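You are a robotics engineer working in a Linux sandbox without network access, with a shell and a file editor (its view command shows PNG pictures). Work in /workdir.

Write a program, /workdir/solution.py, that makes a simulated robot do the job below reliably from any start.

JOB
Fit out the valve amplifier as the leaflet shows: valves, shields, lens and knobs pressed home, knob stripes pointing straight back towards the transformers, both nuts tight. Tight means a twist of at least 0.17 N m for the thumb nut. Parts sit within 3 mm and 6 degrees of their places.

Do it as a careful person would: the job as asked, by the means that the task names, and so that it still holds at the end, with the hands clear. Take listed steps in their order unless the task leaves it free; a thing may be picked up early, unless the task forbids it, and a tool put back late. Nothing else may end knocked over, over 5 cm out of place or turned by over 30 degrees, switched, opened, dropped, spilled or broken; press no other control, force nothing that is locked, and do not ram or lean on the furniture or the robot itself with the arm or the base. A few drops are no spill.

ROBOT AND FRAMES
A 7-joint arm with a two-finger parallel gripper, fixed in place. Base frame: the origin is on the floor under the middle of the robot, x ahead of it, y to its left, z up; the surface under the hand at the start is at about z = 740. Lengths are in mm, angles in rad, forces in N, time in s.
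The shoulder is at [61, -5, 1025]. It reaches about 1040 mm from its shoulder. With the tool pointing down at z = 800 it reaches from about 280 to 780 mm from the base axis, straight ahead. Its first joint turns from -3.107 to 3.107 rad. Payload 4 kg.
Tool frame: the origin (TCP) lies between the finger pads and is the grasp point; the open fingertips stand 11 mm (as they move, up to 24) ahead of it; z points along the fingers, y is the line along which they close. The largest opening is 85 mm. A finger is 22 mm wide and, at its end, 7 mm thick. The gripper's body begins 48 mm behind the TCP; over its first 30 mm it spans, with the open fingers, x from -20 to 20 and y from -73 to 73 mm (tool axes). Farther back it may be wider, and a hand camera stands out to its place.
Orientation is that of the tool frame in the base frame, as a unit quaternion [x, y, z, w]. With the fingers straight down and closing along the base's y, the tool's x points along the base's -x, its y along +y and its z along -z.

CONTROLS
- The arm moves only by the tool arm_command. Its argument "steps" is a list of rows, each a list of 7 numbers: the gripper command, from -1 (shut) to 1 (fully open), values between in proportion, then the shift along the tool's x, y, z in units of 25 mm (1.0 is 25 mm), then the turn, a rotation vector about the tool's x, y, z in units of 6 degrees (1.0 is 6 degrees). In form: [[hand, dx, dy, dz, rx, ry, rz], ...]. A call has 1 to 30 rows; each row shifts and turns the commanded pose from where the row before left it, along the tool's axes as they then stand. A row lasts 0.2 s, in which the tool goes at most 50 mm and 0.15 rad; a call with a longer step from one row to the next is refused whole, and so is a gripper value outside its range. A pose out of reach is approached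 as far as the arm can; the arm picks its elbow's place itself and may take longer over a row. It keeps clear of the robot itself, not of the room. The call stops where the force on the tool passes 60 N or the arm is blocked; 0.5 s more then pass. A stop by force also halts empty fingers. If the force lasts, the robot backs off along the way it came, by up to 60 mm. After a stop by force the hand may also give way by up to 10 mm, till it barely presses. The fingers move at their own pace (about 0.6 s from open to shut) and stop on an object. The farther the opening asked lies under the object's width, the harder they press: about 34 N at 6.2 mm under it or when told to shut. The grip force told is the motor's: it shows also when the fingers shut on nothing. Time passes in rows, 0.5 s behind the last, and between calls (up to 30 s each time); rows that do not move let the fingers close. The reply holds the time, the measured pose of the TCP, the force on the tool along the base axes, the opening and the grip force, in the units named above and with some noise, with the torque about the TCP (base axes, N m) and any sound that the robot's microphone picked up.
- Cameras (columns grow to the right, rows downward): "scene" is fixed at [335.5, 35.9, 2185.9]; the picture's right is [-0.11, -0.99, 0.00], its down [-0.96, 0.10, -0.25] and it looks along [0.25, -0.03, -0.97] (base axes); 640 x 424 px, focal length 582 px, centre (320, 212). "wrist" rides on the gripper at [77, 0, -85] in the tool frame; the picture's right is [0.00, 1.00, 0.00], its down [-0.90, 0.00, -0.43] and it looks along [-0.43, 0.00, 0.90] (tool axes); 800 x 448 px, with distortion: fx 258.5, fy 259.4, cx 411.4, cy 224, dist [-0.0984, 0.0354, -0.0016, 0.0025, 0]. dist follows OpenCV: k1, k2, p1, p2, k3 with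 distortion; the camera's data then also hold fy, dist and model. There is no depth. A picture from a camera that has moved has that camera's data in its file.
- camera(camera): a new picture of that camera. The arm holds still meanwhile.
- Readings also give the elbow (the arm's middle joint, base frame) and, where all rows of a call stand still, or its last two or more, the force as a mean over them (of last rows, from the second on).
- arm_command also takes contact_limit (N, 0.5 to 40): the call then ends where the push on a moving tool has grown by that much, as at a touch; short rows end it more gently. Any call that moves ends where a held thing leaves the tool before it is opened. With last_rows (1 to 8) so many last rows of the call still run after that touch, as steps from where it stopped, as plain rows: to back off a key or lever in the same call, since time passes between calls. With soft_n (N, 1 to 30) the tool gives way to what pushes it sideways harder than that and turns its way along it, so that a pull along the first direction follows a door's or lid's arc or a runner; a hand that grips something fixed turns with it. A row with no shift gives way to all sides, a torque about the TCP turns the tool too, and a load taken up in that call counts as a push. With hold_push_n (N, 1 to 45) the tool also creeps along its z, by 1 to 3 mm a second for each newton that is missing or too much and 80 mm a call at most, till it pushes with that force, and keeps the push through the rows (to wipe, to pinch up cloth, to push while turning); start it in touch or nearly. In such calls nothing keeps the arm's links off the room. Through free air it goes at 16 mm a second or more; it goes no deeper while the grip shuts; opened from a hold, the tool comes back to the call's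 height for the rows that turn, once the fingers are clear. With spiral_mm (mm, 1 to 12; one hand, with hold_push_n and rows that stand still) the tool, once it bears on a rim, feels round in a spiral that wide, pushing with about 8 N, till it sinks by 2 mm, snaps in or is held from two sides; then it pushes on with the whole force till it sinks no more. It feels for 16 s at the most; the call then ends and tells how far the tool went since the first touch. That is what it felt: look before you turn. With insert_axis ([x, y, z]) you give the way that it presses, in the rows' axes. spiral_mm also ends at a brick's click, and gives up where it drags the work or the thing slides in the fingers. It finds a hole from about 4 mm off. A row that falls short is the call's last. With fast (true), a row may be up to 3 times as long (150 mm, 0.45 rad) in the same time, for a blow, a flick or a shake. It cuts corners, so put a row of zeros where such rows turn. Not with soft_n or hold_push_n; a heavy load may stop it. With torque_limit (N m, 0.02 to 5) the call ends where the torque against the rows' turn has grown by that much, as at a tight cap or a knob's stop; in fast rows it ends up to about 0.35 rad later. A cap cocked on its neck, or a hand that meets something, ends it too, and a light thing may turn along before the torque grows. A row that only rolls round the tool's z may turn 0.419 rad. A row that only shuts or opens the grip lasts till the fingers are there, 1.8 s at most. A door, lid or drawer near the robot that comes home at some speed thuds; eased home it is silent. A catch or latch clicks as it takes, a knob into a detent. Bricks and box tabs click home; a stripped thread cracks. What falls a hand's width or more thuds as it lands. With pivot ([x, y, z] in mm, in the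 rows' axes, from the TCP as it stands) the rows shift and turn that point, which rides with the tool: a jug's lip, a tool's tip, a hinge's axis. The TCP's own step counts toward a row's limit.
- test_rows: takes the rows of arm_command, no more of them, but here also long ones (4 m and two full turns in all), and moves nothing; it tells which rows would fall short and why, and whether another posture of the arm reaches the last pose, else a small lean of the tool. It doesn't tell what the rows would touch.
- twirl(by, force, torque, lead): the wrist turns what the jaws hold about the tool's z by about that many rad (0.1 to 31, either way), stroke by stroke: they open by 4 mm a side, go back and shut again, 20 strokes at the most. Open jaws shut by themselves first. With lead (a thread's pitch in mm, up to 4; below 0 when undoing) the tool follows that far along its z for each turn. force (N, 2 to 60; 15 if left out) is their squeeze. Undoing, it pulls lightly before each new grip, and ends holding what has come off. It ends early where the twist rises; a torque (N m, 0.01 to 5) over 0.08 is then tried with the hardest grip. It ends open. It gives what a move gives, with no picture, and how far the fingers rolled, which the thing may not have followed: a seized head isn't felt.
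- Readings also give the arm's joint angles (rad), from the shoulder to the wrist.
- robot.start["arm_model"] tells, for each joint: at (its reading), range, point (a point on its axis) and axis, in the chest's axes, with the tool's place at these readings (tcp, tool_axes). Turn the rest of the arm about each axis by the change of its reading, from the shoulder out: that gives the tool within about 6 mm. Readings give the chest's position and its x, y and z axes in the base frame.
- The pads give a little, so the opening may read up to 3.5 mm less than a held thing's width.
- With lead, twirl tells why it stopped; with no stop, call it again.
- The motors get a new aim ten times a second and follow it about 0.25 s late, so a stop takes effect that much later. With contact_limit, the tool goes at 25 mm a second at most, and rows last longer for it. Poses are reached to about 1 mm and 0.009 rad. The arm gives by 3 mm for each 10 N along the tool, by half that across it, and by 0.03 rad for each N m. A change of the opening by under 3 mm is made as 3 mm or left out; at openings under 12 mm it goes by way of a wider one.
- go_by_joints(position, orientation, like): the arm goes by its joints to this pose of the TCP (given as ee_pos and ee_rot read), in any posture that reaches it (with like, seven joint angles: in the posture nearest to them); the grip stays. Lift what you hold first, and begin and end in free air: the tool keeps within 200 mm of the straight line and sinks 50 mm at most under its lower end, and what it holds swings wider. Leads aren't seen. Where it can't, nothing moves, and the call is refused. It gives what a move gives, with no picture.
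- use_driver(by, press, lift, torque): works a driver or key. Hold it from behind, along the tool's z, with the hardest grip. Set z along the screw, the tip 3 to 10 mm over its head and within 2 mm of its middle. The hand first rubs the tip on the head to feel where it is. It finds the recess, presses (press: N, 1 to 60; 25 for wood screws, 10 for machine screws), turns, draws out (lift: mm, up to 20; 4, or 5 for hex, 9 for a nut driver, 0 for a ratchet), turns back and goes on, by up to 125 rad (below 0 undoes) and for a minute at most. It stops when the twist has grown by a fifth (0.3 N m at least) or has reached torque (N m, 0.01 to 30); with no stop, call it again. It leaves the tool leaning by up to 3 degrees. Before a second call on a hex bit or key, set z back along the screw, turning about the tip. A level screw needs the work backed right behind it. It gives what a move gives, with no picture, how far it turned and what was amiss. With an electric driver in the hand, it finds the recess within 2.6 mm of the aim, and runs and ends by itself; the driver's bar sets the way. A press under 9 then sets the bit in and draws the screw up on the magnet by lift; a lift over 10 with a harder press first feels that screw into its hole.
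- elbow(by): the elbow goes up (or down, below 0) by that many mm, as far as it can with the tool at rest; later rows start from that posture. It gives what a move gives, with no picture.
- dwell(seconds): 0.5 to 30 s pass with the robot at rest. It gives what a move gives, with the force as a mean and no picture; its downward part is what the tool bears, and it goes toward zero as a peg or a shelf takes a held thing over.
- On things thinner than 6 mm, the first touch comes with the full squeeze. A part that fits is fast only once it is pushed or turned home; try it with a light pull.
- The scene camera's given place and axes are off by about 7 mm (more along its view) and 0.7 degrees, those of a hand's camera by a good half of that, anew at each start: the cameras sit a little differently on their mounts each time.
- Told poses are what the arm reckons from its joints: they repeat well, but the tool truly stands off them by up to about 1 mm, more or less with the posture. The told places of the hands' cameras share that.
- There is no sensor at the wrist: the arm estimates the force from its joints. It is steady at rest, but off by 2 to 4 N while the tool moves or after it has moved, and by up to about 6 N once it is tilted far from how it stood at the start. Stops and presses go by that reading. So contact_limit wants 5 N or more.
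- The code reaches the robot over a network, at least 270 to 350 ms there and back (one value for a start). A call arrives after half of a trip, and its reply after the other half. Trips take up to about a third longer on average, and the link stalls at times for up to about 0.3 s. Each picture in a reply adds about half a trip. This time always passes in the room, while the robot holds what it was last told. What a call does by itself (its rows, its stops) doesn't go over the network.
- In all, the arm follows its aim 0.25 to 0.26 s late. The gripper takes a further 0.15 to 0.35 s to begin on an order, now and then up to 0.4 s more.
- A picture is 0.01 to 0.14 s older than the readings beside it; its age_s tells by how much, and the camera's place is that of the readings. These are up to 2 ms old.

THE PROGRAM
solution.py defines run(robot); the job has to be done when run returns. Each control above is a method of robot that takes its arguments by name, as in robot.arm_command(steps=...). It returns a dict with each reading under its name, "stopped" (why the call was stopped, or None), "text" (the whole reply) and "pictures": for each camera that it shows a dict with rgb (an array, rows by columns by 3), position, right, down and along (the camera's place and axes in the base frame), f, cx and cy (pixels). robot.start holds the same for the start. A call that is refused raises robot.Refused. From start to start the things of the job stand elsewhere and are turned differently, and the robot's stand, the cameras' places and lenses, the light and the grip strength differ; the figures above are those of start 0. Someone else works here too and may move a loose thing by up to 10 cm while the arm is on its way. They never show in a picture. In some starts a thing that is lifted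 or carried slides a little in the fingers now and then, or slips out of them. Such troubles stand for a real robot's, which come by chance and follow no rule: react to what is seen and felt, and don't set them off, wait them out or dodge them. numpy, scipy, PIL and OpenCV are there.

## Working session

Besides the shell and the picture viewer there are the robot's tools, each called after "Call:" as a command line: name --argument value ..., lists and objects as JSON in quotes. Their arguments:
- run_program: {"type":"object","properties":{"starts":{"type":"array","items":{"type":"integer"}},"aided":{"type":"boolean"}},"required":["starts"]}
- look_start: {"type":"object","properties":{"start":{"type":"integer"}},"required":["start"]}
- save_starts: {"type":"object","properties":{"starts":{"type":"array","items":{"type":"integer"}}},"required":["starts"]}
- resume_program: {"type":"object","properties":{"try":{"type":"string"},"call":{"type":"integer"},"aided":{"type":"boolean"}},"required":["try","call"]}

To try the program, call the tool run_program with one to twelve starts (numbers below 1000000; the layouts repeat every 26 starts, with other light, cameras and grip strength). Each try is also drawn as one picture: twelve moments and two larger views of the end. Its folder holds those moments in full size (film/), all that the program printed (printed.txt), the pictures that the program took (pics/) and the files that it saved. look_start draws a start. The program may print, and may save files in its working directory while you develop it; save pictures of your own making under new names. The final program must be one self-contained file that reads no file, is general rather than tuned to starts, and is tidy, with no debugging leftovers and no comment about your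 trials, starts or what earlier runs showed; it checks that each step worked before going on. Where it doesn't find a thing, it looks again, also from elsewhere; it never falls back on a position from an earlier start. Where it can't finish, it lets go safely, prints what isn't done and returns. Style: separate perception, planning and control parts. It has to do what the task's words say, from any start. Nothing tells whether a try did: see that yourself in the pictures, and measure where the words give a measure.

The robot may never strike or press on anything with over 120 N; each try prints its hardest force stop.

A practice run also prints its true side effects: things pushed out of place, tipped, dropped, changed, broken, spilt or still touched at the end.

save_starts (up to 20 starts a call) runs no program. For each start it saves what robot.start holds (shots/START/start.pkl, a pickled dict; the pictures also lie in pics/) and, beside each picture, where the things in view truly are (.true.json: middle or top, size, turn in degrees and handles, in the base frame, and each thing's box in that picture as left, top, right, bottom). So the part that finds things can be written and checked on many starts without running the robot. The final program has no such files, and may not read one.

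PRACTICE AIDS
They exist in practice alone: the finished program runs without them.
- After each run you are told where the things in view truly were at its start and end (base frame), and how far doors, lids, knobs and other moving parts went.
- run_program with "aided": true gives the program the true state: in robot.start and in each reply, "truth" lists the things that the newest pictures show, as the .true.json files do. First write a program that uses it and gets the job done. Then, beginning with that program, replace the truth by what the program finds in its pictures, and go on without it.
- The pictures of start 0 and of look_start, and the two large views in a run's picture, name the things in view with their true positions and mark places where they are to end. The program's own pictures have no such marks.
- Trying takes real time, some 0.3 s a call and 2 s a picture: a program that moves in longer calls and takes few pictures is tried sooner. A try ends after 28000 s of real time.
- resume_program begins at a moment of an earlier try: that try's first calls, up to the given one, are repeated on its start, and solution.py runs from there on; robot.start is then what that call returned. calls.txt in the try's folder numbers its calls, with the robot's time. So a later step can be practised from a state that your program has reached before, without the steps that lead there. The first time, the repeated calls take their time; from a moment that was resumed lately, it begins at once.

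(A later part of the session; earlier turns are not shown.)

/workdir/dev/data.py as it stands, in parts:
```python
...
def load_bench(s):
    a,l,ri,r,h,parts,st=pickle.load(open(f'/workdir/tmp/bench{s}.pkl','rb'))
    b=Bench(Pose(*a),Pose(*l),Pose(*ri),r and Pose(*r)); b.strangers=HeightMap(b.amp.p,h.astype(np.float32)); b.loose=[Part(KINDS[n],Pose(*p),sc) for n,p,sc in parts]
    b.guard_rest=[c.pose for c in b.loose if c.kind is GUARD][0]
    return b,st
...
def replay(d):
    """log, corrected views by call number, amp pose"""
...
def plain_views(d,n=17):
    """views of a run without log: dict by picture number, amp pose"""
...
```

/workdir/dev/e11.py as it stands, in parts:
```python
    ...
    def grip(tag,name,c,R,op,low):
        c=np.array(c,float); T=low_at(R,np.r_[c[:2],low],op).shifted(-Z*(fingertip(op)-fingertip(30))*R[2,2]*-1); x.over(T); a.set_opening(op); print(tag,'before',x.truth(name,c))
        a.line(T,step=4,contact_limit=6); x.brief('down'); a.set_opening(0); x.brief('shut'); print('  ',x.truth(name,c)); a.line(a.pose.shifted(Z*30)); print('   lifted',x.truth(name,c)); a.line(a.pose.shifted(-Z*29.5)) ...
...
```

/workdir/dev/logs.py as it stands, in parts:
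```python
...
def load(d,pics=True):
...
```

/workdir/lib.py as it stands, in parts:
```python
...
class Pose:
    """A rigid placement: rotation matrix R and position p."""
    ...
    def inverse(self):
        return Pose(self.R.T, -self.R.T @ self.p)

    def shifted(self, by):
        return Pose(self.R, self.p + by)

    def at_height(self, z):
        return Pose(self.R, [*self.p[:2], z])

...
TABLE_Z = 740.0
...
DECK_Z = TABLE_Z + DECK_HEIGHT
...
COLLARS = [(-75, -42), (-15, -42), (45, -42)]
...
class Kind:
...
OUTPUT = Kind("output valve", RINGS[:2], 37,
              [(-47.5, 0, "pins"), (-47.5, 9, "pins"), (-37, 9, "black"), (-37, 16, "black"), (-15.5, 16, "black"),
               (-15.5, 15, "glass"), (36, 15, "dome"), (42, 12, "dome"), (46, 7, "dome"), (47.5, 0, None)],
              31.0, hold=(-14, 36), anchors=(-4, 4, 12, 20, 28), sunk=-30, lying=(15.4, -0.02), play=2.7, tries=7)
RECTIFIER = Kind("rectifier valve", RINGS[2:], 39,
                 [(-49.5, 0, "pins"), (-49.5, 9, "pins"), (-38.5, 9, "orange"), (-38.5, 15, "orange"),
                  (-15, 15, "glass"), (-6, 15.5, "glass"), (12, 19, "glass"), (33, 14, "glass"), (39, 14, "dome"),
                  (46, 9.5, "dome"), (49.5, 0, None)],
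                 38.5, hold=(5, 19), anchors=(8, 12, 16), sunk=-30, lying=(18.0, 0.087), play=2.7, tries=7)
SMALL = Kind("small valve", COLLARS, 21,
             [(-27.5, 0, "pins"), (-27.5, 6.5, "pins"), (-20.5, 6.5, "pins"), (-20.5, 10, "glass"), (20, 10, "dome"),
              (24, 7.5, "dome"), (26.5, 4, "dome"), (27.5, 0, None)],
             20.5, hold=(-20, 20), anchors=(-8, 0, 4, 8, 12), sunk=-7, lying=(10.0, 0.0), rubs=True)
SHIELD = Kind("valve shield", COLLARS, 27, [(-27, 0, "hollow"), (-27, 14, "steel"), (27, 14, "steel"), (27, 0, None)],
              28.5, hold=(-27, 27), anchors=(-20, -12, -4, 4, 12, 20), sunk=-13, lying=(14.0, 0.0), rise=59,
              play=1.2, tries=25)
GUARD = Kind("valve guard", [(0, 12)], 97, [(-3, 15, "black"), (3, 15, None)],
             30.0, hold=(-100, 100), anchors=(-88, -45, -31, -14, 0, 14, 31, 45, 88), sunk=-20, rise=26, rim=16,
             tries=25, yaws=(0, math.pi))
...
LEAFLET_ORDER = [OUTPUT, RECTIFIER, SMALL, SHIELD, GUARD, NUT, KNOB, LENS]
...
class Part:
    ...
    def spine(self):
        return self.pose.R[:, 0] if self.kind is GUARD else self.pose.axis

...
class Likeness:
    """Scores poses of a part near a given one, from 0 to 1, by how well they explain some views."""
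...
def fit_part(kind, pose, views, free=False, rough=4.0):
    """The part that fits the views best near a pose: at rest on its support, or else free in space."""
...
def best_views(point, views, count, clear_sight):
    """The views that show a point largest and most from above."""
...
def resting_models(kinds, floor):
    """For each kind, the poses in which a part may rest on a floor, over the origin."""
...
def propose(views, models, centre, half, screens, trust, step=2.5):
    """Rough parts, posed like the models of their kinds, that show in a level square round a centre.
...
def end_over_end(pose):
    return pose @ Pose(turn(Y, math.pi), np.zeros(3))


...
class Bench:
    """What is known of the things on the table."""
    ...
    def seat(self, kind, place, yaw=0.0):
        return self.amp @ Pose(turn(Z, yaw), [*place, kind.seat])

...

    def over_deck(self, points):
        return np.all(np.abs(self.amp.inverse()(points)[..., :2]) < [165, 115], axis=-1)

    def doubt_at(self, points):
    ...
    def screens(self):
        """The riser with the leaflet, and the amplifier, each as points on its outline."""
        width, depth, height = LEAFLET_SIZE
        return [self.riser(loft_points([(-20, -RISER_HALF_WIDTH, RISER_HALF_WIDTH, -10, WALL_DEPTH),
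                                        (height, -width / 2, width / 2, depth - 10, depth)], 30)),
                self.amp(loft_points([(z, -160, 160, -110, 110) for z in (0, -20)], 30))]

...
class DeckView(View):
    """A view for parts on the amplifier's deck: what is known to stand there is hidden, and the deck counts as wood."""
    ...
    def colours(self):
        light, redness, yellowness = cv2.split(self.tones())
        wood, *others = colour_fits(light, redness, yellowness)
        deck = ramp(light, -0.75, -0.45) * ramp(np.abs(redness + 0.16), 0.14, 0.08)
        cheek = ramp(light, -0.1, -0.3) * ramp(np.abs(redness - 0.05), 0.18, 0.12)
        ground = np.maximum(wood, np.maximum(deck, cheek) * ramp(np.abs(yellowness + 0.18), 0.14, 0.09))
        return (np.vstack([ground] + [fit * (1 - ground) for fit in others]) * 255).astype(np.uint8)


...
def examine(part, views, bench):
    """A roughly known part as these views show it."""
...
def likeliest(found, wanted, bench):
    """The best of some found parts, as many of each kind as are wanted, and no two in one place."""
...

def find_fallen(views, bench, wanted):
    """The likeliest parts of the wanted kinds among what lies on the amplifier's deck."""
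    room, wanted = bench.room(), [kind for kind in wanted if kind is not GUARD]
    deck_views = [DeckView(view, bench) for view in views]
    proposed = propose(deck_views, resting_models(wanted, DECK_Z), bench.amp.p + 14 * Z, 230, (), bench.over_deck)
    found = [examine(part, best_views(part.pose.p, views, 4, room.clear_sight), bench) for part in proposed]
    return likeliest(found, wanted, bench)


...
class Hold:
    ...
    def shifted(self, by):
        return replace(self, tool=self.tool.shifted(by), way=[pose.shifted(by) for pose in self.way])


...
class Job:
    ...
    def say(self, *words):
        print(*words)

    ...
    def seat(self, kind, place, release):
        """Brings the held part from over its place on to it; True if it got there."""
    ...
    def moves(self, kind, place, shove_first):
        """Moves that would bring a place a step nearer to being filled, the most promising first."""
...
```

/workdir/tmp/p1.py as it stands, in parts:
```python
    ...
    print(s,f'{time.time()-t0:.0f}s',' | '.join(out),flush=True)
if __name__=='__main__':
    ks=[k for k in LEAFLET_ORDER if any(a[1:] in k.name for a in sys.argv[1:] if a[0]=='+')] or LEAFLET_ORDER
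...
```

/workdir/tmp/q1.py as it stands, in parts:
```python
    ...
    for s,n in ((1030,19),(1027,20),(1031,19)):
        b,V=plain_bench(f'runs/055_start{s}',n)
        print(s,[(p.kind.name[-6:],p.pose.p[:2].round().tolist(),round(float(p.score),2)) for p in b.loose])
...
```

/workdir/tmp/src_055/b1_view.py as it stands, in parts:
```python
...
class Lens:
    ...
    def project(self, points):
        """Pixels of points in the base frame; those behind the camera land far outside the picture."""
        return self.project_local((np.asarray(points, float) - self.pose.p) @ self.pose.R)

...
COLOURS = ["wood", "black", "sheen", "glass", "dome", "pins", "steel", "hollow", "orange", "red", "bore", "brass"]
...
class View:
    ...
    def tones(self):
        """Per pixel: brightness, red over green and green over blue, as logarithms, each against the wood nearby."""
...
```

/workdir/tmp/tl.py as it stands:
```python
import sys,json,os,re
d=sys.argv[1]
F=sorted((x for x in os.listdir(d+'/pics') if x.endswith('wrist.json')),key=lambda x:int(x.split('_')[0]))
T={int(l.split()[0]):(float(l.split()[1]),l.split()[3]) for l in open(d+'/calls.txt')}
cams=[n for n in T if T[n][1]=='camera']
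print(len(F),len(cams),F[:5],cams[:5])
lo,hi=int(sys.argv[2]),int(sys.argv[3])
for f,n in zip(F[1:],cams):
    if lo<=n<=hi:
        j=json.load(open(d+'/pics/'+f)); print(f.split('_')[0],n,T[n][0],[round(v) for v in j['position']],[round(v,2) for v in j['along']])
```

```bash
cd /workdir; export OMP_NUM_THREADS=1; python tmp/tl.py runs/055_start1031 730 1010 | awk '{print $1,$2,$4,$5,$6}' | tr '\n' ';' | cut -c1-3500; cat > tmp/q3.py <<'E'
import sys; sys.path.insert(0,'/workdir')
from dev.data import *
b,st=load_bench('w1031'); V,amp=plain_views('runs/055_start1031',19)
print(b.amp.p, b.amp.inverse()([722,27,820]))
W=[V[c] for c in V.calls[-7:]]
ims=[cv2.resize(np.ascontiguousarray(v.rgb[:,100:700,::-1]),None,fx=1,fy=1) for v in W[-6:]]
cv2.imwrite('tmp/a.png',np.vstack([np.hstack(ims[:3]),np.hstack(ims[3:])]))
E
python tmp/q3.py
```

```text
697 696 '003_wrist.json', '006_wrist.json', '008_wrist.json',;797 739 [725, 229, 1080];799 741 [753, 103, 1080];803 744 [676, 348, 1080];805 746 [746, 240, 1099];807 748 [778, 258, 937];824 765 [443, 249, 1109];826 767 [443, 248, 936];856 796 [869, 207, 1112];858 798 [889, 214, 944];869 809 [379, 41, 1079];871 811 [293, -242, 1079];873 813 [261, -342, 1079];876 815 [412, -123, 1079];878 817 [406, 142, 1079];880 819 [502, 270, 1079];882 821 [570, -16, 1079];884 823 [485, -299, 1079];886 825 [270, -502, 1079];888 827 [374, -616, 1079];890 829 [570, -439, 1079];892 831 [690, -206, 1079];894 833 [718, 54, 1079];896 835 [651, 308, 1080];898 837 [615, 21, 1082];900 839 [616, -109, 1081];902 841 [616, -239, 1082];904 843 [716, 20, 1082];906 845 [716, -109, 1082];908 847 [715, -239, 1082];910 849 [369, 91, 1079];912 851 [322, -201, 1079];914 853 [303, -304, 1079];916 855 [424, -68, 1079];918 857 [384, 194, 1079];920 859 [463, 333, 1079];923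 861 [567, 58, 1079];925 863 [520, -234, 1079];927 865 [333, -462, 1079];929 867 [451, -562, 1079];931 869 [622, -362, 1079];933 871 [711, -115, 1079];935 873 [705, 148, 1080];937 875 [606, 388, 1080];939 877 [616, 19, 1081];941 879 [615, -110, 1082];943 881 [615, -239, 1082];945 883 [716, 20, 1081];947 885 [715, -110, 1082];949 887 [716, -240, 1081];951 889 [354, 137, 1079];953 891 [345, -158, 1079];955 893 [340, -264, 1079];957 895 [430, -14, 1080];959 897 [355, 242, 1079];961 899 [415, 391, 1079];963 901 [555, 130, 1080];965 903 [546, -164, 1079];967 905 [390, -416, 1079];969 907 [520, -498, 1079];971 909 [664, -278, 1080];973 911 [720, -22, 1079];976 913 [680, 238, 1080];978 915 [550, 465, 1079];980 917 [615, 20, 1082];982 919 [616, -109, 1081];984 921 [615, -239, 1081];986 923 [715, 21, 1081];988 925 [715, -110, 1081];990 927 [715, -240, 1081];992 929 [378, 41, 1079];994 931 [293, -242, 1079];996 933 [261, -342, 1079];998 935 [412, -124, 1079];1000 937 [406, 142, 1079];1002 939 [502, 271, 1080];1004 941 [570, -18, 1079];1006 943 [485, -299, 1080];1008 945 [270, -502, 1080];1010 947 [374, -615, 1080];1012 949 [570, -439, 1080];1014 951 [690, -206, 1080];1016 953 [718, 55, 1079];1018 955 [651, 308, 1079];1020 957 [616, 22, 1081];1022 959 [615, -109, 1081];1024 961 [616, -239, 1081];1027 963 [716, 21, 1082];1029 965 [716, -109, 1081];1031 967 [716, -239, 1081];1033 969 [369, 91, 1079];1035 971 [322, -202, 1079];1037 973 [303, -305, 1079];1039 975 [425, -69, 1079];1041 977 [384, 194, 1079];1043 979 [463, 332, 1080];1045 981 [567, 56, 1079];1047 983 [520, -234, 1080];1049 985 [333, -462, 1079];1051 987 [451, -561, 1080];1053 989 [622, -362, 1079];1055 991 [711, -116, 1079];1057 993 [705, 147, 1079];1059 995 [605, 389, 1079];1061 997 [616, 21, 1082];1063 999 [615, -108, 1081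];1065 1001 [616, -240, 1081];1067 1003 [715, 21, 1081];1069 1005 [716, -109, 1082];1071 1007 [716, -239, 1081];1073 1009 [355, 138, 1079];
[ 675.2  -109.67  792.09] [-136.64   46.88   27.91]
```

View /workdir/tmp/a.png

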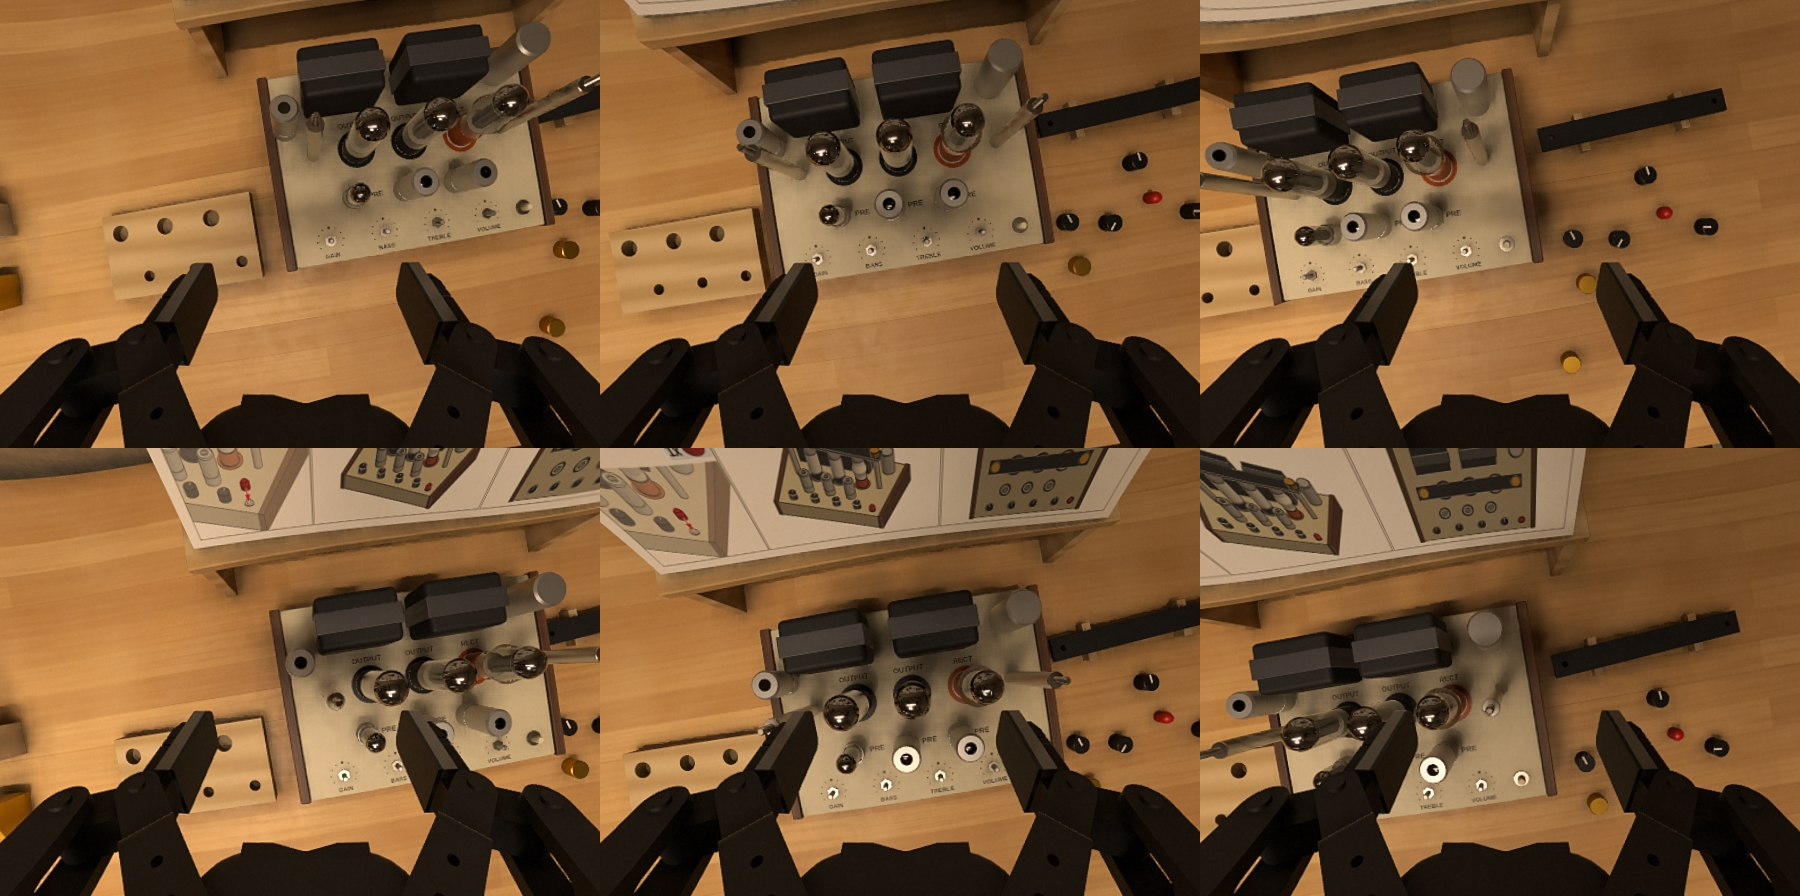

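```bash
cd /workdir; export OMP_NUM_THREADS=1; grep -n "def colour_fits" -A32 src/b1_view.py; grep -n "^class View" -A95 src/b1_view.py; cat > tmp/q3.py <<'E'
import sys; sys.path.insert(0,'/workdir')
from dev.data import *
b,st=load_bench('w1031'); V,amp=plain_views('runs/055_start1031',19)
for kind in LEAFLET_ORDER[:4]:
    for place in kind.places:
        b.loose.remove(next(p for p in b.loose if p.kind is kind))
        if not (kind is SHIELD and place==COLLARS[0]): b.fitted[kind,place]=Part(kind,b.seat(kind,place))
room=b.room()
W=[V[c] for c in V.calls if 869<=c<=908]
D=[DeckView(v,b) for v in W]
up=Pose(np.eye(3),[722,27,819]); near=best_views(up.p,D,4,room.clear_sight); print(len(near))
for n in (near,D[-6:]):
    p=fit_part(SHIELD,up,n); print(p.score,p.pose.p,[round(float(Likeness(SHIELD,p.pose,[v])([p.pose])[0]),2) for v in n])
ims=[]
for v in D[-6:][::3]+[D[-5]]:
    c=np.split(v.colours,len(COLOURS)); im=np.dstack([c[0],c[COLOURS.index('steel')],c[COLOURS.index('black')]])*(v.clear[...,None]>0)
    ims.append(im[:350,150:700].astype(np.uint8))
cv2.imwrite('tmp/a.png',np.hstack(ims))
t=W[-3].tones(); 
for name,pt in (('top',[722+9,27,846]),('deck',b.amp([-135,-30,0])),('deck2',b.amp([-135,80,0]))):
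    for v in W[-6:]:
        u=v.lens.project(np.array([[pt]],float))[0,0]; print(name,v.tones()[int(u[1]),int(u[0])],end=' ')
    print()
E
python tmp/q3.py
```

```text
60:def colour_fits(light, redness, yellowness):
61-    """How well tones fit each of COLOURS, from 0 to 1. Wood is at zero in all three."""
62-    grey = ramp(yellowness, -0.05, -0.17) * ramp(redness, 0.15, 0.05)
63-    dull = ramp(yellowness, 0.45, 0.3) * ramp(redness, 0.3, 0.2)
64-    dark = ramp(light, -0.4, -0.8) * dull
65-    dim = ramp(light, -0.15, -0.4) * dull
66-    glare = ramp(light, 0.15, 0.35) * ramp(redness, -0.05, -0.13) * ramp(yellowness, -0.22, -0.08)
67-    red = np.maximum(ramp(redness, 0.3, 0.7), ramp(redness, 0.1, 0.3) * ramp(yellowness, -0.15, -0.25))
68-    wood = ramp(np.abs(yellowness), 0.18, 0.1) * ramp(np.abs(redness), 0.13, 0.07) * ramp(light, -0.75, -0.4)
69-    return [wood,
70-            np.maximum(dark, 0.5 * grey),
71-            np.maximum(dark, grey * ramp(light, 0.2, -0.4).clip(0.5)),
72-            np.maximum(grey * ramp(light, 0.3, -0.3).clip(0.5), 0.6 * dim) * ramp(light, -1.2, -0.85),
73-            ramp(light, -0.3, -0.65) * dull,
74-            np.maximum(grey, 0.5 * dim),
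75-            np.maximum(grey, 0.4 * dim) * ramp(light, -0.7, -0.45),
76-            np.maximum(dark, 0.5 * np.maximum(grey, dim)),
77-            ramp(redness, 0.12, 0.3) * ramp(redness, 0.85, 0.65) * ramp(yellowness, -0.2, 0),
78-            red,
79-            np.maximum(red, ramp(light, -0.2, -0.5)),
80-            np.maximum(ramp(yellowness, 0.15, 0.45) * ramp(redness, 0.38, 0.24), glare)]
81-
82-
83-class View:
84-    """A picture of the hand camera, with the parts of it that the hand does not hide."""
85-
86-    def __init__(self, picture, opening, correction):
87-        self.picture, self.opening = picture, opening
88-        self.rgb = picture["rgb"]
89-        self.correct(correction)
90-
91-    def correct(self, correction):
92-        self.lens = Lens(self.picture, correction)
83:class View:
84-    """A picture of the hand camera, with the parts of it that the hand does not hide."""
85-
86-    def __init__(self, picture, opening, correction):
87-        self.picture, self.opening = picture, opening
88-        self.rgb = picture["rgb"]
89-        self.correct(correction)
90-
91-    def correct(self, correction):
92-        self.lens = Lens(self.picture, correction)
93-        to_camera = (CAMERA_ON_HAND @ self.lens.error).inverse()
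94-        fingers = [loft_points(piece, 20) * side for piece in finger_pieces(self.opening)
95-                   for side in ([1, 1, 1], [1, -1, 1])]
96-        hidden = np.zeros(self.rgb.shape[:2], np.uint8)
97-        for points in fingers + [loft_points(piece, 20) for piece in HAND_PIECES]:
98-            fill_hull(hidden, self.lens.project_local(to_camera(points)), 1)
99-        margin = 9 if np.any(correction) else 35
100-        self.clear = 1 - cv2.dilate(hidden, np.ones((margin, margin), np.uint8)).astype(np.float32)
101-
102-    def tones(self):
103-        """Per pixel: brightness, red over green and green over blue, as logarithms, each against the wood nearby."""
104-        red, green, blue = cv2.split(np.log(cv2.GaussianBlur(self.rgb.astype(np.float32), (0, 0), 0.5) + 8))
105-        tones = cv2.merge([(red + 2 * green + blue) / 4, red - green, green - blue])
106-        coarse = tones[2::4, 2::4]
107-        wood = (self.clear[2::4, 2::4] > 0) & np.all((coarse > [3.8, 0.13, 0.28]) & (coarse < [6, 0.45, 0.7]), axis=2)
108-        typical = np.array([4.7, 0.26, 0.46])
109-        if wood.sum() > 200:
110-            wood &= coarse[..., 2] > np.percentile(coarse[wood, 2], 92) - 0.17      # the wall is greyer
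111-            typical = np.median(coarse[wood], axis=0)
112-        weight = (wood & np.all(np.abs(coarse - typical) < [1, 0.07, 0.14], axis=2)).astype(np.float32)
113-        nearby = ((cv2.GaussianBlur(coarse * weight[..., None], (0, 0), 10) + 0.01 * typical)
114-                  / (cv2.GaussianBlur(weight, (0, 0), 10) + 0.01)[..., None])
115-        return tones - cv2.resize(nearby.astype(np.float32), tones.shape[1::-1])
116-
117-    @functools.cached_property
118-    def colours(self):
119-        """One layer for each of COLOURS, stacked row-wise: how well each pixel fits it, from 0 to 255."""
120-        return (np.vstack(colour_fits(*cv2.split(self.tones()))) * 255).astype(np.uint8)
121-
122-    @functools.cached_property
123-    def bare(self):
124-        """Where the picture shows plain wood; a pale thing in the shade is a little darker and greyer."""
125-        light, _, yellowness = cv2.split(cv2.blur(self.tones(), (3, 3)))
126-        wood = (self.colours[:len(self.rgb)] > 128) & (np.maximum(light, yellowness) > -0.05)
127-        return cv2.erode(wood.astype(np.uint8), np.ones((3, 3)))
128-
129-    def colour_at(self, points, layers):
130-        """How well the points fit the given layers of COLOURS, from 0 to 1."""
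131-        pixels = self.lens.project(points)
132-        rows = len(self.rgb)
133-        pixels[..., 1] = np.clip(pixels[..., 1], 0, rows - 1) + rows * layers
134-        return sample(self.colours, pixels) / np.float32(255)
135-
136-    def cover(self, mask, points, value):
137-        """Paints the outline of a convex thing, given by points on it, into a mask of the picture."""
138-        ahead = unit(points - self.lens.pose.p) @ self.lens.pose.axis > 0.35
139-        if np.count_nonzero(ahead) > 2:
140-            fill_hull(mask, self.lens.project(points[ahead]), value)
141-
142-    def share_shown(self, points):
143-        """The share of some points that are in the picture and not behind the hand."""
144-        return np.mean(sample(self.clear, self.lens.project(points)[None]) > 0.99)
145-
146-    def flatten(self, image, points):
147-        """An image's values at a grid of points, and where these are in clear view."""
148-        pixels = self.lens.project(points)
149-        return sample(image.astype(np.float32), pixels), sample(self.clear, pixels) > 0.99
150-
151-
152-# ---- The amplifier and the camera's mounting ----
153-
154-
155-def deck_print(x, y):
156-    """The brightness of the amplifier's deck at these points, seen from above, and where it counts."""
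157-    def within(places, radius):
158-        return np.min([np.hypot(x - a, y - b) for a, b in places], axis=0) < radius
159-
160-    shade = np.where(np.abs(y) < 111, np.where(np.abs(x) < 148, 1.0, np.where(np.abs(x) < 162, 0.15, 0.5)), 0.5)
161-    shade[within(RINGS, 21) & ~within(RINGS, 16.8)] = 0.1
162-    shade[within(COLLARS, 12) | within(DIALS + [LAMP], 4)] = 0.5
163-    for a, b in TRANSFORMERS:
164-        shade[(np.abs(x - a) < 39) & (np.abs(y - b) < 25)] = 0.1
165-    return shade, (np.abs(x) < 170) & (np.abs(y + 10) < 115)
166-
167-
168-def best_match(image, template, mask=None):
169-    """The best correlation, and its (x, y) offset from the image's middle in pixels."""
170-    scores = np.nan_to_num(cv2.matchTemplate(image, template, cv2.TM_CCOEFF_NORMED, mask=mask), posinf=0, neginf=0)
171-    _, score, _, (u, v) = cv2.minMaxLoc(scores)
172-    if not (0 < u < scores.shape[1] - 1 and 0 < v < scores.shape[0] - 1):
173-        return 0.0, np.zeros(2)
174-    peak = [at + 0.5 * (before - after) / min(before + after - 2 * score, -1e-9)
175-            for at, (before, _, after) in ((u, scores[v, u - 1:u + 2]), (v, scores[v - 1:v + 2, u]))]
176-    return score, np.array(peak) - (np.array(scores.shape[::-1]) - 1) / 2
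177-
178-
3
0.3840654565052768 [720.75  25.65 819.  ] [0.48, 0.29, 0.38]
0.37877274469769706 [721.14  25.13 819.  ] [0.38, 0.33, 0.0, 0.48, 0.38, 0.32]
top [-0.04 -0.21 -0.37] top [-0.08 -0.21 -0.39] top [-0.17 -0.2  -0.38] top [-0.19 -0.2  -0.34] top [ 0.19 -0.23 -0.41] top [-0.02 -0.2  -0.4 ] 
deck [ 0.35 -0.18 -0.2 ] deck [ 0.44 -0.18 -0.27] deck [ 0.4  -0.18 -0.26] deck [ 0.46 -0.18 -0.22] deck [-1.39 -0.1  -0.17] deck [ 0.49 -0.18 -0.28] 
deck2 [ 0.   -0.23 -0.4 ] deck2 [-0.99 -0.19 -0.4 ] deck2 [-0.83 -0.23 -0.43] deck2 [-0.02 -0.17 -0.25] deck2 [-0.45 -0.24 -0.45] deck2 [-0.54 -0.23 -0.46] 
```

View /workdir/tmp/a.png

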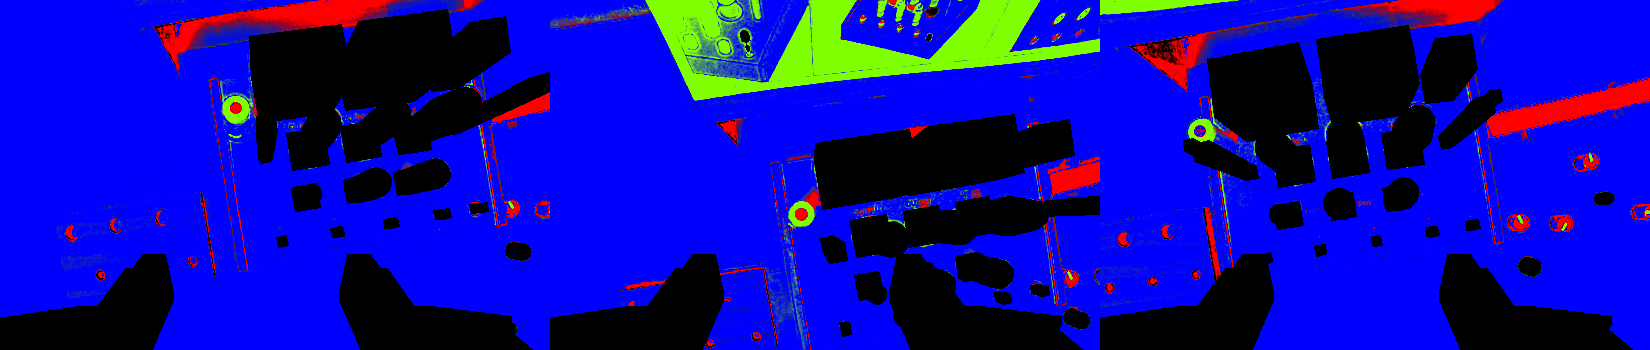

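```bash
cd /workdir; export OMP_NUM_THREADS=1; cat dev/deck.py; ls -d runs/041* ; ls runs/041_start*/ | head -12; ls -t tmp/*.py | head -40 | tr '\n' ' '; grep -l "041" tmp/*.py
```

```text
import random as _random
_seat, _search = Job.seat, Job.search
ATTEMPTS = 9
def _seat2(self, kind, place, release):
    done = self.__dict__.setdefault("dropped", set())
    first = (kind, place) not in done
    done.add((kind, place))
    p = {NUT: 1, KNOB: 0.5, LENS: 1, SHIELD: 0.3, GUARD: 0, SMALL: 0.2}.get(kind, 0.2)
    if first and _random.random() < p:
        arm = self.arm
        back = unit((self.taken_by.tool.p - arm.pose.p) * [1, 1, 0]) * _random.uniform(0, 70)
        here = arm.pose
        arm.follow([arm.pose.shifted(back)])
        arm.set_opening(kind.width + 8)
        self.say("  DROP", kind.name, self.bench.amp.inverse()(arm.pose(self.load.pose.p)).round())
        self.load = None
        arm.follow([here])
        self.searches = 0
        return False
    return _seat(self, kind, place, release)
def _search2(self, attempt, spare):
    self.searches = getattr(self, "searches", 0) + 1
    if self.searches > 2:
        raise Unfinished("gave up")
    _search(self, attempt, spare)
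    self.say("  loose", [(p.kind.name, self.bench.amp.inverse()(p.pose.p).round(), p.tipped, round(float(p.score), 2)) for p in self.bench.loose if p.on_deck], [k.name for k in self.bench.missing()])
def _work(self):
    self.find_bench()
    _random.seed(int(self.bench.amp.p[0] * 100))
    for kind in LEAFLET_ORDER:
        for place in sorted(kind.places, key=lambda place: -np.linalg.norm(self.bench.seat(kind, place).p[:2])):
            self.searches = 0
            try:
                self.fill(kind, place)
                self.to_do.remove(kind)
            except Unfinished as e:
                self.say("  FAILED", kind.name, e)
def _back_out(self, hold, plain=Job.back_out):
    if self.arm.pose.p[2] > hold.way[-1].p[2] - 10 and not self.load:
        return
    plain(self, hold)
Job.seat, Job.search, Job.work, Job.back_out = _seat2, _search2, _work, _back_out
runs/041_start106
runs/041_start107
runs/041_start108
runs/041_start109
runs/041_start110
runs/041_start111
runs/041_start112
runs/041_start106/:
cal.pkl
calls.txt
film
film.png
log.pkl
pics
printed.txt
say.txt
solution.py

runs/041_start107/:
tmp/q3.py tmp/q2.py tmp/p1.py tmp/q1.py tmp/m1.py tmp/tl.py tmp/solution_055.py tmp/clean.py tmp/h7.py tmp/ed2.py tmp/h6.py tmp/h5.py tmp/h4.py tmp/ed1.py tmp/h3.py tmp/h2.py tmp/h1.py tmp/g3.py tmp/k5.py tmp/lib_old.py tmp/k4.py tmp/k3.py tmp/k2.py tmp/k1.py tmp/g2.py tmp/g1.py tmp/nuts.py tmp/ends.py tmp/solution_050.py tmp/f1.py tmp/u4.py tmp/u3.py tmp/i5.py tmp/i4.py tmp/i3.py tmp/i2.py tmp/i1.py tmp/i0.py tmp/solution_042.py tmp/d3.py tmp/d10.py
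tmp/d5.py
tmp/d6.py
tmp/d7.py
tmp/d8.py
tmp/d9.py
tmp/k5.py
```

```bash
cd /workdir; cat tmp/d10.py tmp/d9.py; grep -h "DROP" runs/041*/say.txt | grep -i "shield\|small" ; grep -c . runs/041*/say.txt; cat src/d_control.py
```

```text
from dev.data import *
ims=[]
for s,n0,q in ((108,286,(-2,-73,27)),(109,594,(-5,-18,14)),(110,496,(-17,-67,14))):
    d=f'runs/041_start{s}'; L,V,amp=replay(d)
    calls=[c for c in V.calls if n0<c<n0+45][:20]
    p=amp(q); vs=best_views(p,[V[c] for c in calls],2,lambda a,b:True)
    for v in vs:
        g=plane_grid(Pose(amp.R,p),75,60,.5); px=v.lens.project(g); t=sample(v.tones(),px)[::-1]
        ims+=[np.ascontiguousarray(sample(v.rgb,px)[::-1,:,::-1]), cv2.applyColorMap(((t[...,2]+.5)*500).clip(0,255).astype(np.uint8),cv2.COLORMAP_TURBO)]
mont(ims,4)
from dev.data import *
import re,time
ONLY=[int(a) for a in sys.argv[1:]] or (106,107,108,109,110,111,112)
for s in ONLY:
    d=f'runs/041_start{s}'; L,V,amp=replay(d)
    lines=[l.rstrip() for l in open(d+'/say.txt')]
    if not os.path.exists(f'tmp/bench{s}.pkl'):
        b,V0,st=rebuild(d); save_bench(s,b,st); del V0
    b,st=load_bench(s); b.loose=[]
    for i,l in enumerate(lines):
        m=re.match(r'(\d+) +DROP ([a-z ]+) \[',l)
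        if not m: continue
        n=int(m.group(1)); k=KINDS[m.group(2)]
        calls=[c for c in V.calls if n<c<=int(lines[i+2].split()[0])]
        # fitted: what truth/hist says
        b.fitted={}; cur=None; 
        for x in lines[:i]:
            mm=re.match(r'\d+ (\w[\w ]*?) \((-?\d+), (-?\d+)\) (fit|fetch|shove)',x)
            if mm: cur=(KINDS[mm.group(1)],(int(mm.group(2)),int(mm.group(3)))); b.fitted[cur]=Part(cur[0],b.seat(*cur))
            if 'FAILED' in x: b.fitted.pop(cur,None)
        b.fitted.pop(cur,None)
        views=[V[c] for c in calls]
        kinds=[q for q in LEAFLET_ORDER if q is not GUARD]
        f=find_fallen(views,b,[k])+[None]+find_fallen(views,b,[q for q in kinds if q is not k])
        out=[p and (p.kind.name[:9],b.amp.inverse()(p.pose.p).round()[:2].astype(int).tolist(),p.tipped,round(float(p.score),2)) for p in f]
        close=''
        if f[0]:
            for j in range(i,min(i+14,len(lines))):
                mm=re.search(r'fetch \[ *(\S+) +(\S+) *\]',lines[j])
                if mm and np.hypot(float(mm.group(1))-f[0].pose.p[0],float(mm.group(2))-f[0].pose.p[1])<15 and 'seen' in lines[j+1]:
                    cc=[c for c in V.calls if c<=int(lines[j+1].split()[0])][-2:]
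                    q=examine(f[0],[V[c] for c in cc],b); close+=f' close {b.amp.inverse()(q.pose.p)[:2].round()} {q.tipped} {q.score:.2f}'
        print(s,n,k.name,len(views),out,close,flush=True)
        V.clear()
428   DROP valve shield [-121.  -73.  192.]
286   DROP valve shield [ -2. -72. 196.]
404   DROP valve shield [-33. -51. 187.]
326   DROP valve shield [ 46. -45. 193.]
594   DROP valve shield [-51. -18. 197.]
257   DROP valve shield [ 21. -67. 200.]
496   DROP valve shield [-71. -69. 182.]
runs/041_start106/say.txt:219
runs/041_start107/say.txt:297
runs/041_start108/say.txt:305
runs/041_start109/say.txt:283
runs/041_start110/say.txt:517
runs/041_start111/say.txt:275
runs/041_start112/say.txt:237


# ======================================================================================
# Control
# ======================================================================================


class Arm:
    """Sends moves to the robot and keeps its latest readings."""

    def __init__(self, robot):
        self.robot = robot
        self.opening = FULL_OPENING
        self.sounds = ""
        self.note(robot.start)

    def note(self, reply):
        """Keeps a reply's readings; False if its call was stopped."""
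        self.pose = Pose(Rotation.from_quat(reply["ee_rot"]).as_matrix(), reply["ee_pos"])
        self.joints = np.array(reply["joint angles"])
        self.gap, self.force = reply["finger_gap"], np.array(reply["wrist_force"])
        self.text = reply.get("text", "")
        self.sounds += "".join(line for line in self.text.splitlines() if line.startswith("heard"))
        return not reply.get("stopped")

    def row(self, shift=(0, 0, 0), rotation=(0, 0, 0)):
        return [self.opening / FULL_OPENING * 2 - 1, *(float(v) / 25 for v in shift),
                *(math.degrees(v) / 6 for v in rotation)]

    def rows(self, start, goal, step):
        rotation = Rotation.from_matrix(start.R.T @ goal.R).as_rotvec()
        shift = goal.p - start.p
        count = math.ceil(max(np.linalg.norm(shift) / step, np.linalg.norm(rotation) / 0.12, 1))
        frames = start.R @ Rotation.from_rotvec(np.outer(np.arange(count) / count, rotation)).as_matrix()
        return [self.row(R.T @ shift / count, rotation / count) for R in frames]

    def run_rows(self, rows, **options):
        return all(self.note(self.robot.arm_command(steps=rows[first:first + 30], **options))
                   for first in range(0, len(rows), 30))

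    def follow(self, poses, step=25.0, **options):
        """Moves in straight lines through some poses; False if the move was stopped."""
        legs = itertools.pairwise([self.pose, *poses])
        return self.run_rows([row for start, goal in legs for row in self.rows(start, goal, step)], **options)

    def settle(self, goal):
        """Takes out what is left between the tool and a pose that it has all but reached."""
        if np.linalg.norm(goal.p - self.pose.p) > 0.5 or np.trace(goal.R.T @ self.pose.R) < 3 - 0.005 ** 2:
            self.follow([goal], 10.0)

    def feel_to(self, goal, limit=8.0):
        """Moves slowly to a pose; False if the tool touched something first."""
        return self.follow([goal], 4.0, contact_limit=limit)

    def lower(self, hold):
        """Comes down a hold's way with a part in the fingers; False if something was touched."""
        return self.follow(hold.way[1::-1], 10.0, contact_limit=10.0)

    def swing(self, way, posture):
        """Goes by the joints to the last of some poses, or through them all if that is refused; False if stopped."""
        try:
            return self.note(self.robot.go_by_joints(position=way[-1].p.tolist(), like=posture.tolist(),
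                                                     orientation=Rotation.from_matrix(way[-1].R).as_quat().tolist()))
        except self.robot.Refused:
            self.say("  refused", self.joints.round(1), posture.round(1))
            return self.follow(way)

    def set_opening(self, opening):
        if opening != self.opening:
            self.opening = float(opening)
            self.run_rows([self.row()])

    def holds(self, kind):
        return kind.width - 4.5 < self.gap < kind.width + 2.5

    @property
    def snapped(self):
        return "snap" in self.sounds

    def press_down(self, line, unloaded, least, most, floor):
        """Pushes the held part down a line, harder as it yields, till it snaps home; then eases off.

        The arm bends under a push, so each short step also steers the tool back to the line.
        """
        aim, touch = self.pose, self.pose.p[2]
        for _ in range(16):
            step = line.at_height(self.pose.p[2] - 3)
            aim = aim @ self.pose.inverse() @ step
            if not self.follow([step]):
                return
            enough = min(least + 8 * (touch - self.pose.p[2]), most)
            if self.snapped or self.force[2] - unloaded > enough or self.pose.p[2] < floor:
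                break
        self.say("   push", round(self.force[2] - unloaded), round(touch - self.pose.p[2], 1))
        self.run_rows(self.rows(aim, self.pose, 25.0))

    def spiral_in(self, width, force):
        """Feels round on a rim for the hole, and presses the held part into it."""
        self.run_rows([self.row()] * 2, hold_push_n=force, spiral_mm=width, insert_axis=(-Z @ self.pose.R).tolist())

    def twist(self, angle, about):
        """Turns the held part about the upright through a point."""
        pivot = self.pose.inverse()(about).tolist()
        self.run_rows([self.row(rotation=Z @ self.pose.R * angle / 4)] * 4, pivot=pivot)

    def drag(self, touch, by):
        """Comes down to bear lightly on what it touches at about a pose, moves level, and lifts off on the move."""
        for depth in (3, 5, 7):
            self.follow([touch.shifted(-depth * Z)], 1.5)
            if self.pose.p[2] > touch.p[2] - depth + 1.2:
                break
        self.follow([self.pose.shifted(0.72 * by), self.pose.shifted(by + 9 * Z)], 3.0)

    def screw_down(self, angle, torque, pitch):
        """Turns a nut clockwise by about this angle, and ends open; True if the twist rose to the torque."""
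        self.note(self.robot.twirl(by=angle, force=15, torque=torque, lead=pitch))
        self.opening = self.gap
        return "rose to the torque" in self.text

    def picture(self):
        return self.robot.camera(camera="wrist")["pictures"]["wrist"]
```

```bash
cd /workdir; export OMP_NUM_THREADS=1; cp -r src tmp/src_055b 2>/dev/null; grep -n "^COLOURS" -A2 src/b1_view.py; cat > tmp/q4.py <<'E'
import sys; sys.path.insert(0,'/workdir')
from dev.data import *
import re,time
def cases():
    for s,n0,q in ((108,286,(-2,-73,27)),(109,594,(-5,-18,14)),(110,496,(-17,-67,14)),(106,428,None),(111,None,None),(112,None,None)):
        d=f'runs/041_start{s}'; L,V,amp=replay(d); lines=[l.rstrip() for l in open(d+'/say.txt')]
        b,st=load_bench(s); b.loose=[]
        i=next(i for i,l in enumerate(lines) if 'DROP' in l and (int(l.split()[0])==n0 if n0 else 'knob' in l or 'shield' in l)); n=int(lines[i].split()[0])
        calls=[c for c in V.calls if n<c<=int(lines[i+2].split()[0])]; cur=None
        for x in lines[:i]:
            mm=re.match(r'\d+ (\w[\w ]*?) \((-?\d+), (-?\d+)\) (fit|fetch|shove)',x)
            if mm: cur=(KINDS[mm.group(1)],(int(mm.group(2)),int(mm.group(3)))); b.fitted[cur]=Part(cur[0],b.seat(*cur))
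            if 'FAILED' in x: b.fitted.pop(cur,None)
        b.fitted.pop(cur,None)
        yield s,b,st,[V[c] for c in calls],q
    for s,lo,hi,upto,skip,q in ((1031,869,908,4,(SHIELD,COLLARS[0]),(-137,47,28)),(1030,367,406,3,(SMALL,COLLARS[0]),None),(1027,768,806,5,None,None)):
        b,st=load_bench(f'w{s}'); V,amp=plain_views(f'runs/055_start{s}'); b.loose=[]
        for kind in LEAFLET_ORDER[:upto]:
            for place in kind.places:
                if (kind,place)!=skip: b.fitted[kind,place]=Part(kind,b.seat(kind,place))
        yield s,b,st,[V[c] for c in V.calls if lo<=c<=hi],q
if __name__=='__main__':
    import lib
    Bench.believes=lambda self,p:p.score>0.2
    for s,b,st,W,q in cases():
        t=time.time()
        f=find_fallen(W,b,[SHIELD]*3)+[None]+find_fallen(W,b,[SMALL,OUTPUT,RECTIFIER])
        print(s,len(W),q,[p and (p.kind.name[:7],b.amp.inverse()(p.pose.p).round().astype(int).tolist(),round(float(p.spine[2]),1),round(float(p.score),2)) for p in f],round(time.time()-t),flush=True)
E
python - <<'E'
from dev.ed import sub
import inspect; print(inspect.getsource(sub))
E
```

```text
53:COLOURS = ["wood", "black", "sheen", "glass", "dome", "pins", "steel", "hollow", "orange", "red", "bore", "brass"]
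54-
55-
def sub(p,a,b):
    p='/workdir/src/'+p if not p.startswith(('/','src','dev','tmp')) else p
    s=open(p).read(); assert s.count(a)==1,(p,s.count(a),a); open(p,'w').write(s.replace(a,b))
```

```bash
cd /workdir; export OMP_NUM_THREADS=1; cat > tmp/ed3.py <<'E'
import sys; sys.path.insert(0,'/workdir')
from dev.ed import sub
s=open('src/b3_room.py').read(); i=s.index('def find_fallen')
s=s[:i]+'''def propose_on_end(views, wanted, centre, half, screens, trust):
    """Rough valves and shields of the wanted kinds that stand on end in a square round a centre, on its level."""
    for kind in {kind for kind in wanted if kind.lying}:
        upright = Pose(np.eye(3), (centre[2] + kind.top) * Z)
        poses = [upright, end_over_end(upright)] if kind is SHIELD else [upright]
        for part in propose(views, {kind: poses}, centre + (2 * kind.top - 5) * Z, half, screens, trust):
            yield from (Part(kind, pose.shifted(part.pose.p * [1, 1, 0])) for pose in poses)


def find_fallen(views, bench, wanted):
    """The likeliest parts of the wanted kinds among what lies or stands on the amplifier's deck."""
    room, wanted = bench.room(), [kind for kind in wanted if kind is not GUARD]
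    deck_views = [DeckView(view, bench) for view in views]
    resting = propose(deck_views, resting_models(wanted, DECK_Z), bench.amp.p + 14 * Z, 230, (), bench.over_deck)
    found = [examine(part, best_views(part.pose.p, views, 4, room.clear_sight), bench) for part in resting]
    found += [fit_part(part.kind, part.pose, best_views(part.pose.p, deck_views, 4, room.clear_sight))
              for part in propose_on_end(deck_views, wanted, bench.amp.p, 230, (), bench.over_deck)]
    return likeliest(found, wanted, bench)


def find_on_end(views, bench, wanted):
    """The likeliest valves and shields of the wanted kinds among what stands on its end on the table."""
    room, centre = bench.room(), bench.amp.at_height(TABLE_Z).p
    proposed = propose_on_end(views, wanted, centre, 760, bench.screens(), functools.partial(bench.trust_at, room))
    found = [fit_part(part.kind, part.pose, best_views(part.pose.p, views, 4, room.clear_sight)) for part in proposed]
    return likeliest(found, wanted, bench)
'''
open('src/b3_room.py','w').write(s)
sub('b3_room.py','''        return (np.vstack([ground] + [fit * (1 - ground) for fit in others]) * 255).astype(np.uint8)
''','''        fits = dict(zip(COLOURS, [ground] + [fit * (1 - ground) for fit in others]))
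        fits["steel"] = np.maximum(fits["steel"], 0.3 * deck * (1 - wood))      # it mirrors the deck
        return (np.vstack(list(fits.values())) * 255).astype(np.uint8)
''')
sub('a3_parts.py','''SHIELD = Kind("valve shield", COLLARS, 27, [(-27, 0, "hollow"), (-27, 14, "steel"), (27, 14, "steel"), (27, 0, None)],
''','''SHIELD = Kind("valve shield", COLLARS, 27,
              [(-27, 0, "hollow"), (-27, 14, "steel"), (27, 14, "steel"), (27, 6, "hollow"), (27, 0, None)],
''')
E
python tmp/ed3.py; dev/build.sh lib.py; time python tmp/q4.py
```

```text
108 20 (-2, -73, 27) [('valve s', [-2, -74, 27], 1.0, 0.56), None] 2
109 20 (-5, -18, 14) [('valve s', [-5, -13, 14], 0.0, 0.7), None] 2
110 20 (-17, -67, 14) [None] 2
106 20 None [None] 2
111 20 None [('valve s', [77, 111, 27], -1.0, 0.52), ('valve s', [98, -91, 27], 1.0, 0.23), None, ('output ', [70, 103, 48], 1.0, 0.53), ('small v', [164, 65, 28], 1.0, 0.27)] 2
112 20 None [None] 2
1031 20 (-137, 47, 28) [('valve s', [-135, 46, 27], 1.0, 0.54), None, ('small v', [162, 64, 28], 1.0, 0.24)] 2
1030 20 None [None] 2
1027 19 None [None, ('small v', [-159, 28, 28], 1.0, 0.24)] 2
real	0m49.062s
user	0m41.676s
sys	0m2.982s
```

```bash
cd /workdir; export OMP_NUM_THREADS=1; cat > tmp/ed4.py <<'E'
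import sys; sys.path.insert(0,'/workdir')
from dev.ed import sub
sub('b3_room.py','''    def over_deck(self, points):
        return np.all(np.abs(self.amp.inverse()(points)[..., :2]) < [165, 115], axis=-1)
''','''    def over_deck(self, points, margin=-5):
        return np.all(np.abs(self.amp.inverse()(points)[..., :2]) + margin < [160, 110], axis=-1)
''')
sub('b3_room.py','''    found += [fit_part(part.kind, part.pose, best_views(part.pose.p, deck_views, 4, room.clear_sight))
              for part in propose_on_end(deck_views, wanted, bench.amp.p, 230, (), bench.over_deck)]
    return likeliest(found, wanted, bench)
''','''    on_end = (fit_part(part.kind, part.pose, best_views(part.pose.p, deck_views, 4, room.clear_sight))
              for part in propose_on_end(deck_views, wanted, bench.amp.p, 230, (), bench.over_deck))
    return likeliest(found + [part for part in on_end if bench.over_deck(part.pose.p, 8)], wanted, bench)
''')
E
python tmp/ed4.py; dev/build.sh lib.py; cat > tmp/q5.py <<'E'
import sys; sys.path.insert(0,'/workdir')
from tmp.q4 import *
for s,b,st,W,q in cases():
    if s not in (108,109,111,1031): continue
    f=find_fallen(W,b,[SHIELD]); print(s,[(p.pose.p,p.score) for p in f])
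    if not f: continue
    b.loose=f; job=Job(type('R',(),{'start':st})); job.bench=b; t=time.time()
    m=next((m for m in job.moves(SHIELD,next(p for p in COLLARS if (SHIELD,p) not in b.fitted),False) if m[-1]),None)
    if m: print(m[0].__name__,m[-1].grip.cost,m[-1].release.cost,m[-1].grip.tool.axis,m[-1].grip.opening,m[-1].load.pose.p,m[-1].load.pose.axis,time.time()-t)
    else: print('none',time.time()-t)
E
python tmp/q5.py
```

```text
108 [(array([601.09, -57.39, 818.95]), np.float64(0.5614393046058552))]
fetch 2.116977723226139 2.5326699060543882 [ 0.53  0.29 -0.79] 42.5 [0.31 0.   9.61] [ 0.61  0.   -0.79] 1.8724632263183594
109 [(array([ 612.93, -255.81,  806.  ]), np.float64(0.6969086184523259))]
none 0.25755977630615234
111 []
1031 [(array([721.39,  25.09, 819.09]), np.float64(0.5360565930163659))]
fetch 2.9559510987100204 2.210477569752178 [ 0.07 -0.6  -0.79] 38.5 [2.44 0.   7.45] [ 0.61  0.   -0.79] 0.8694932460784912
```

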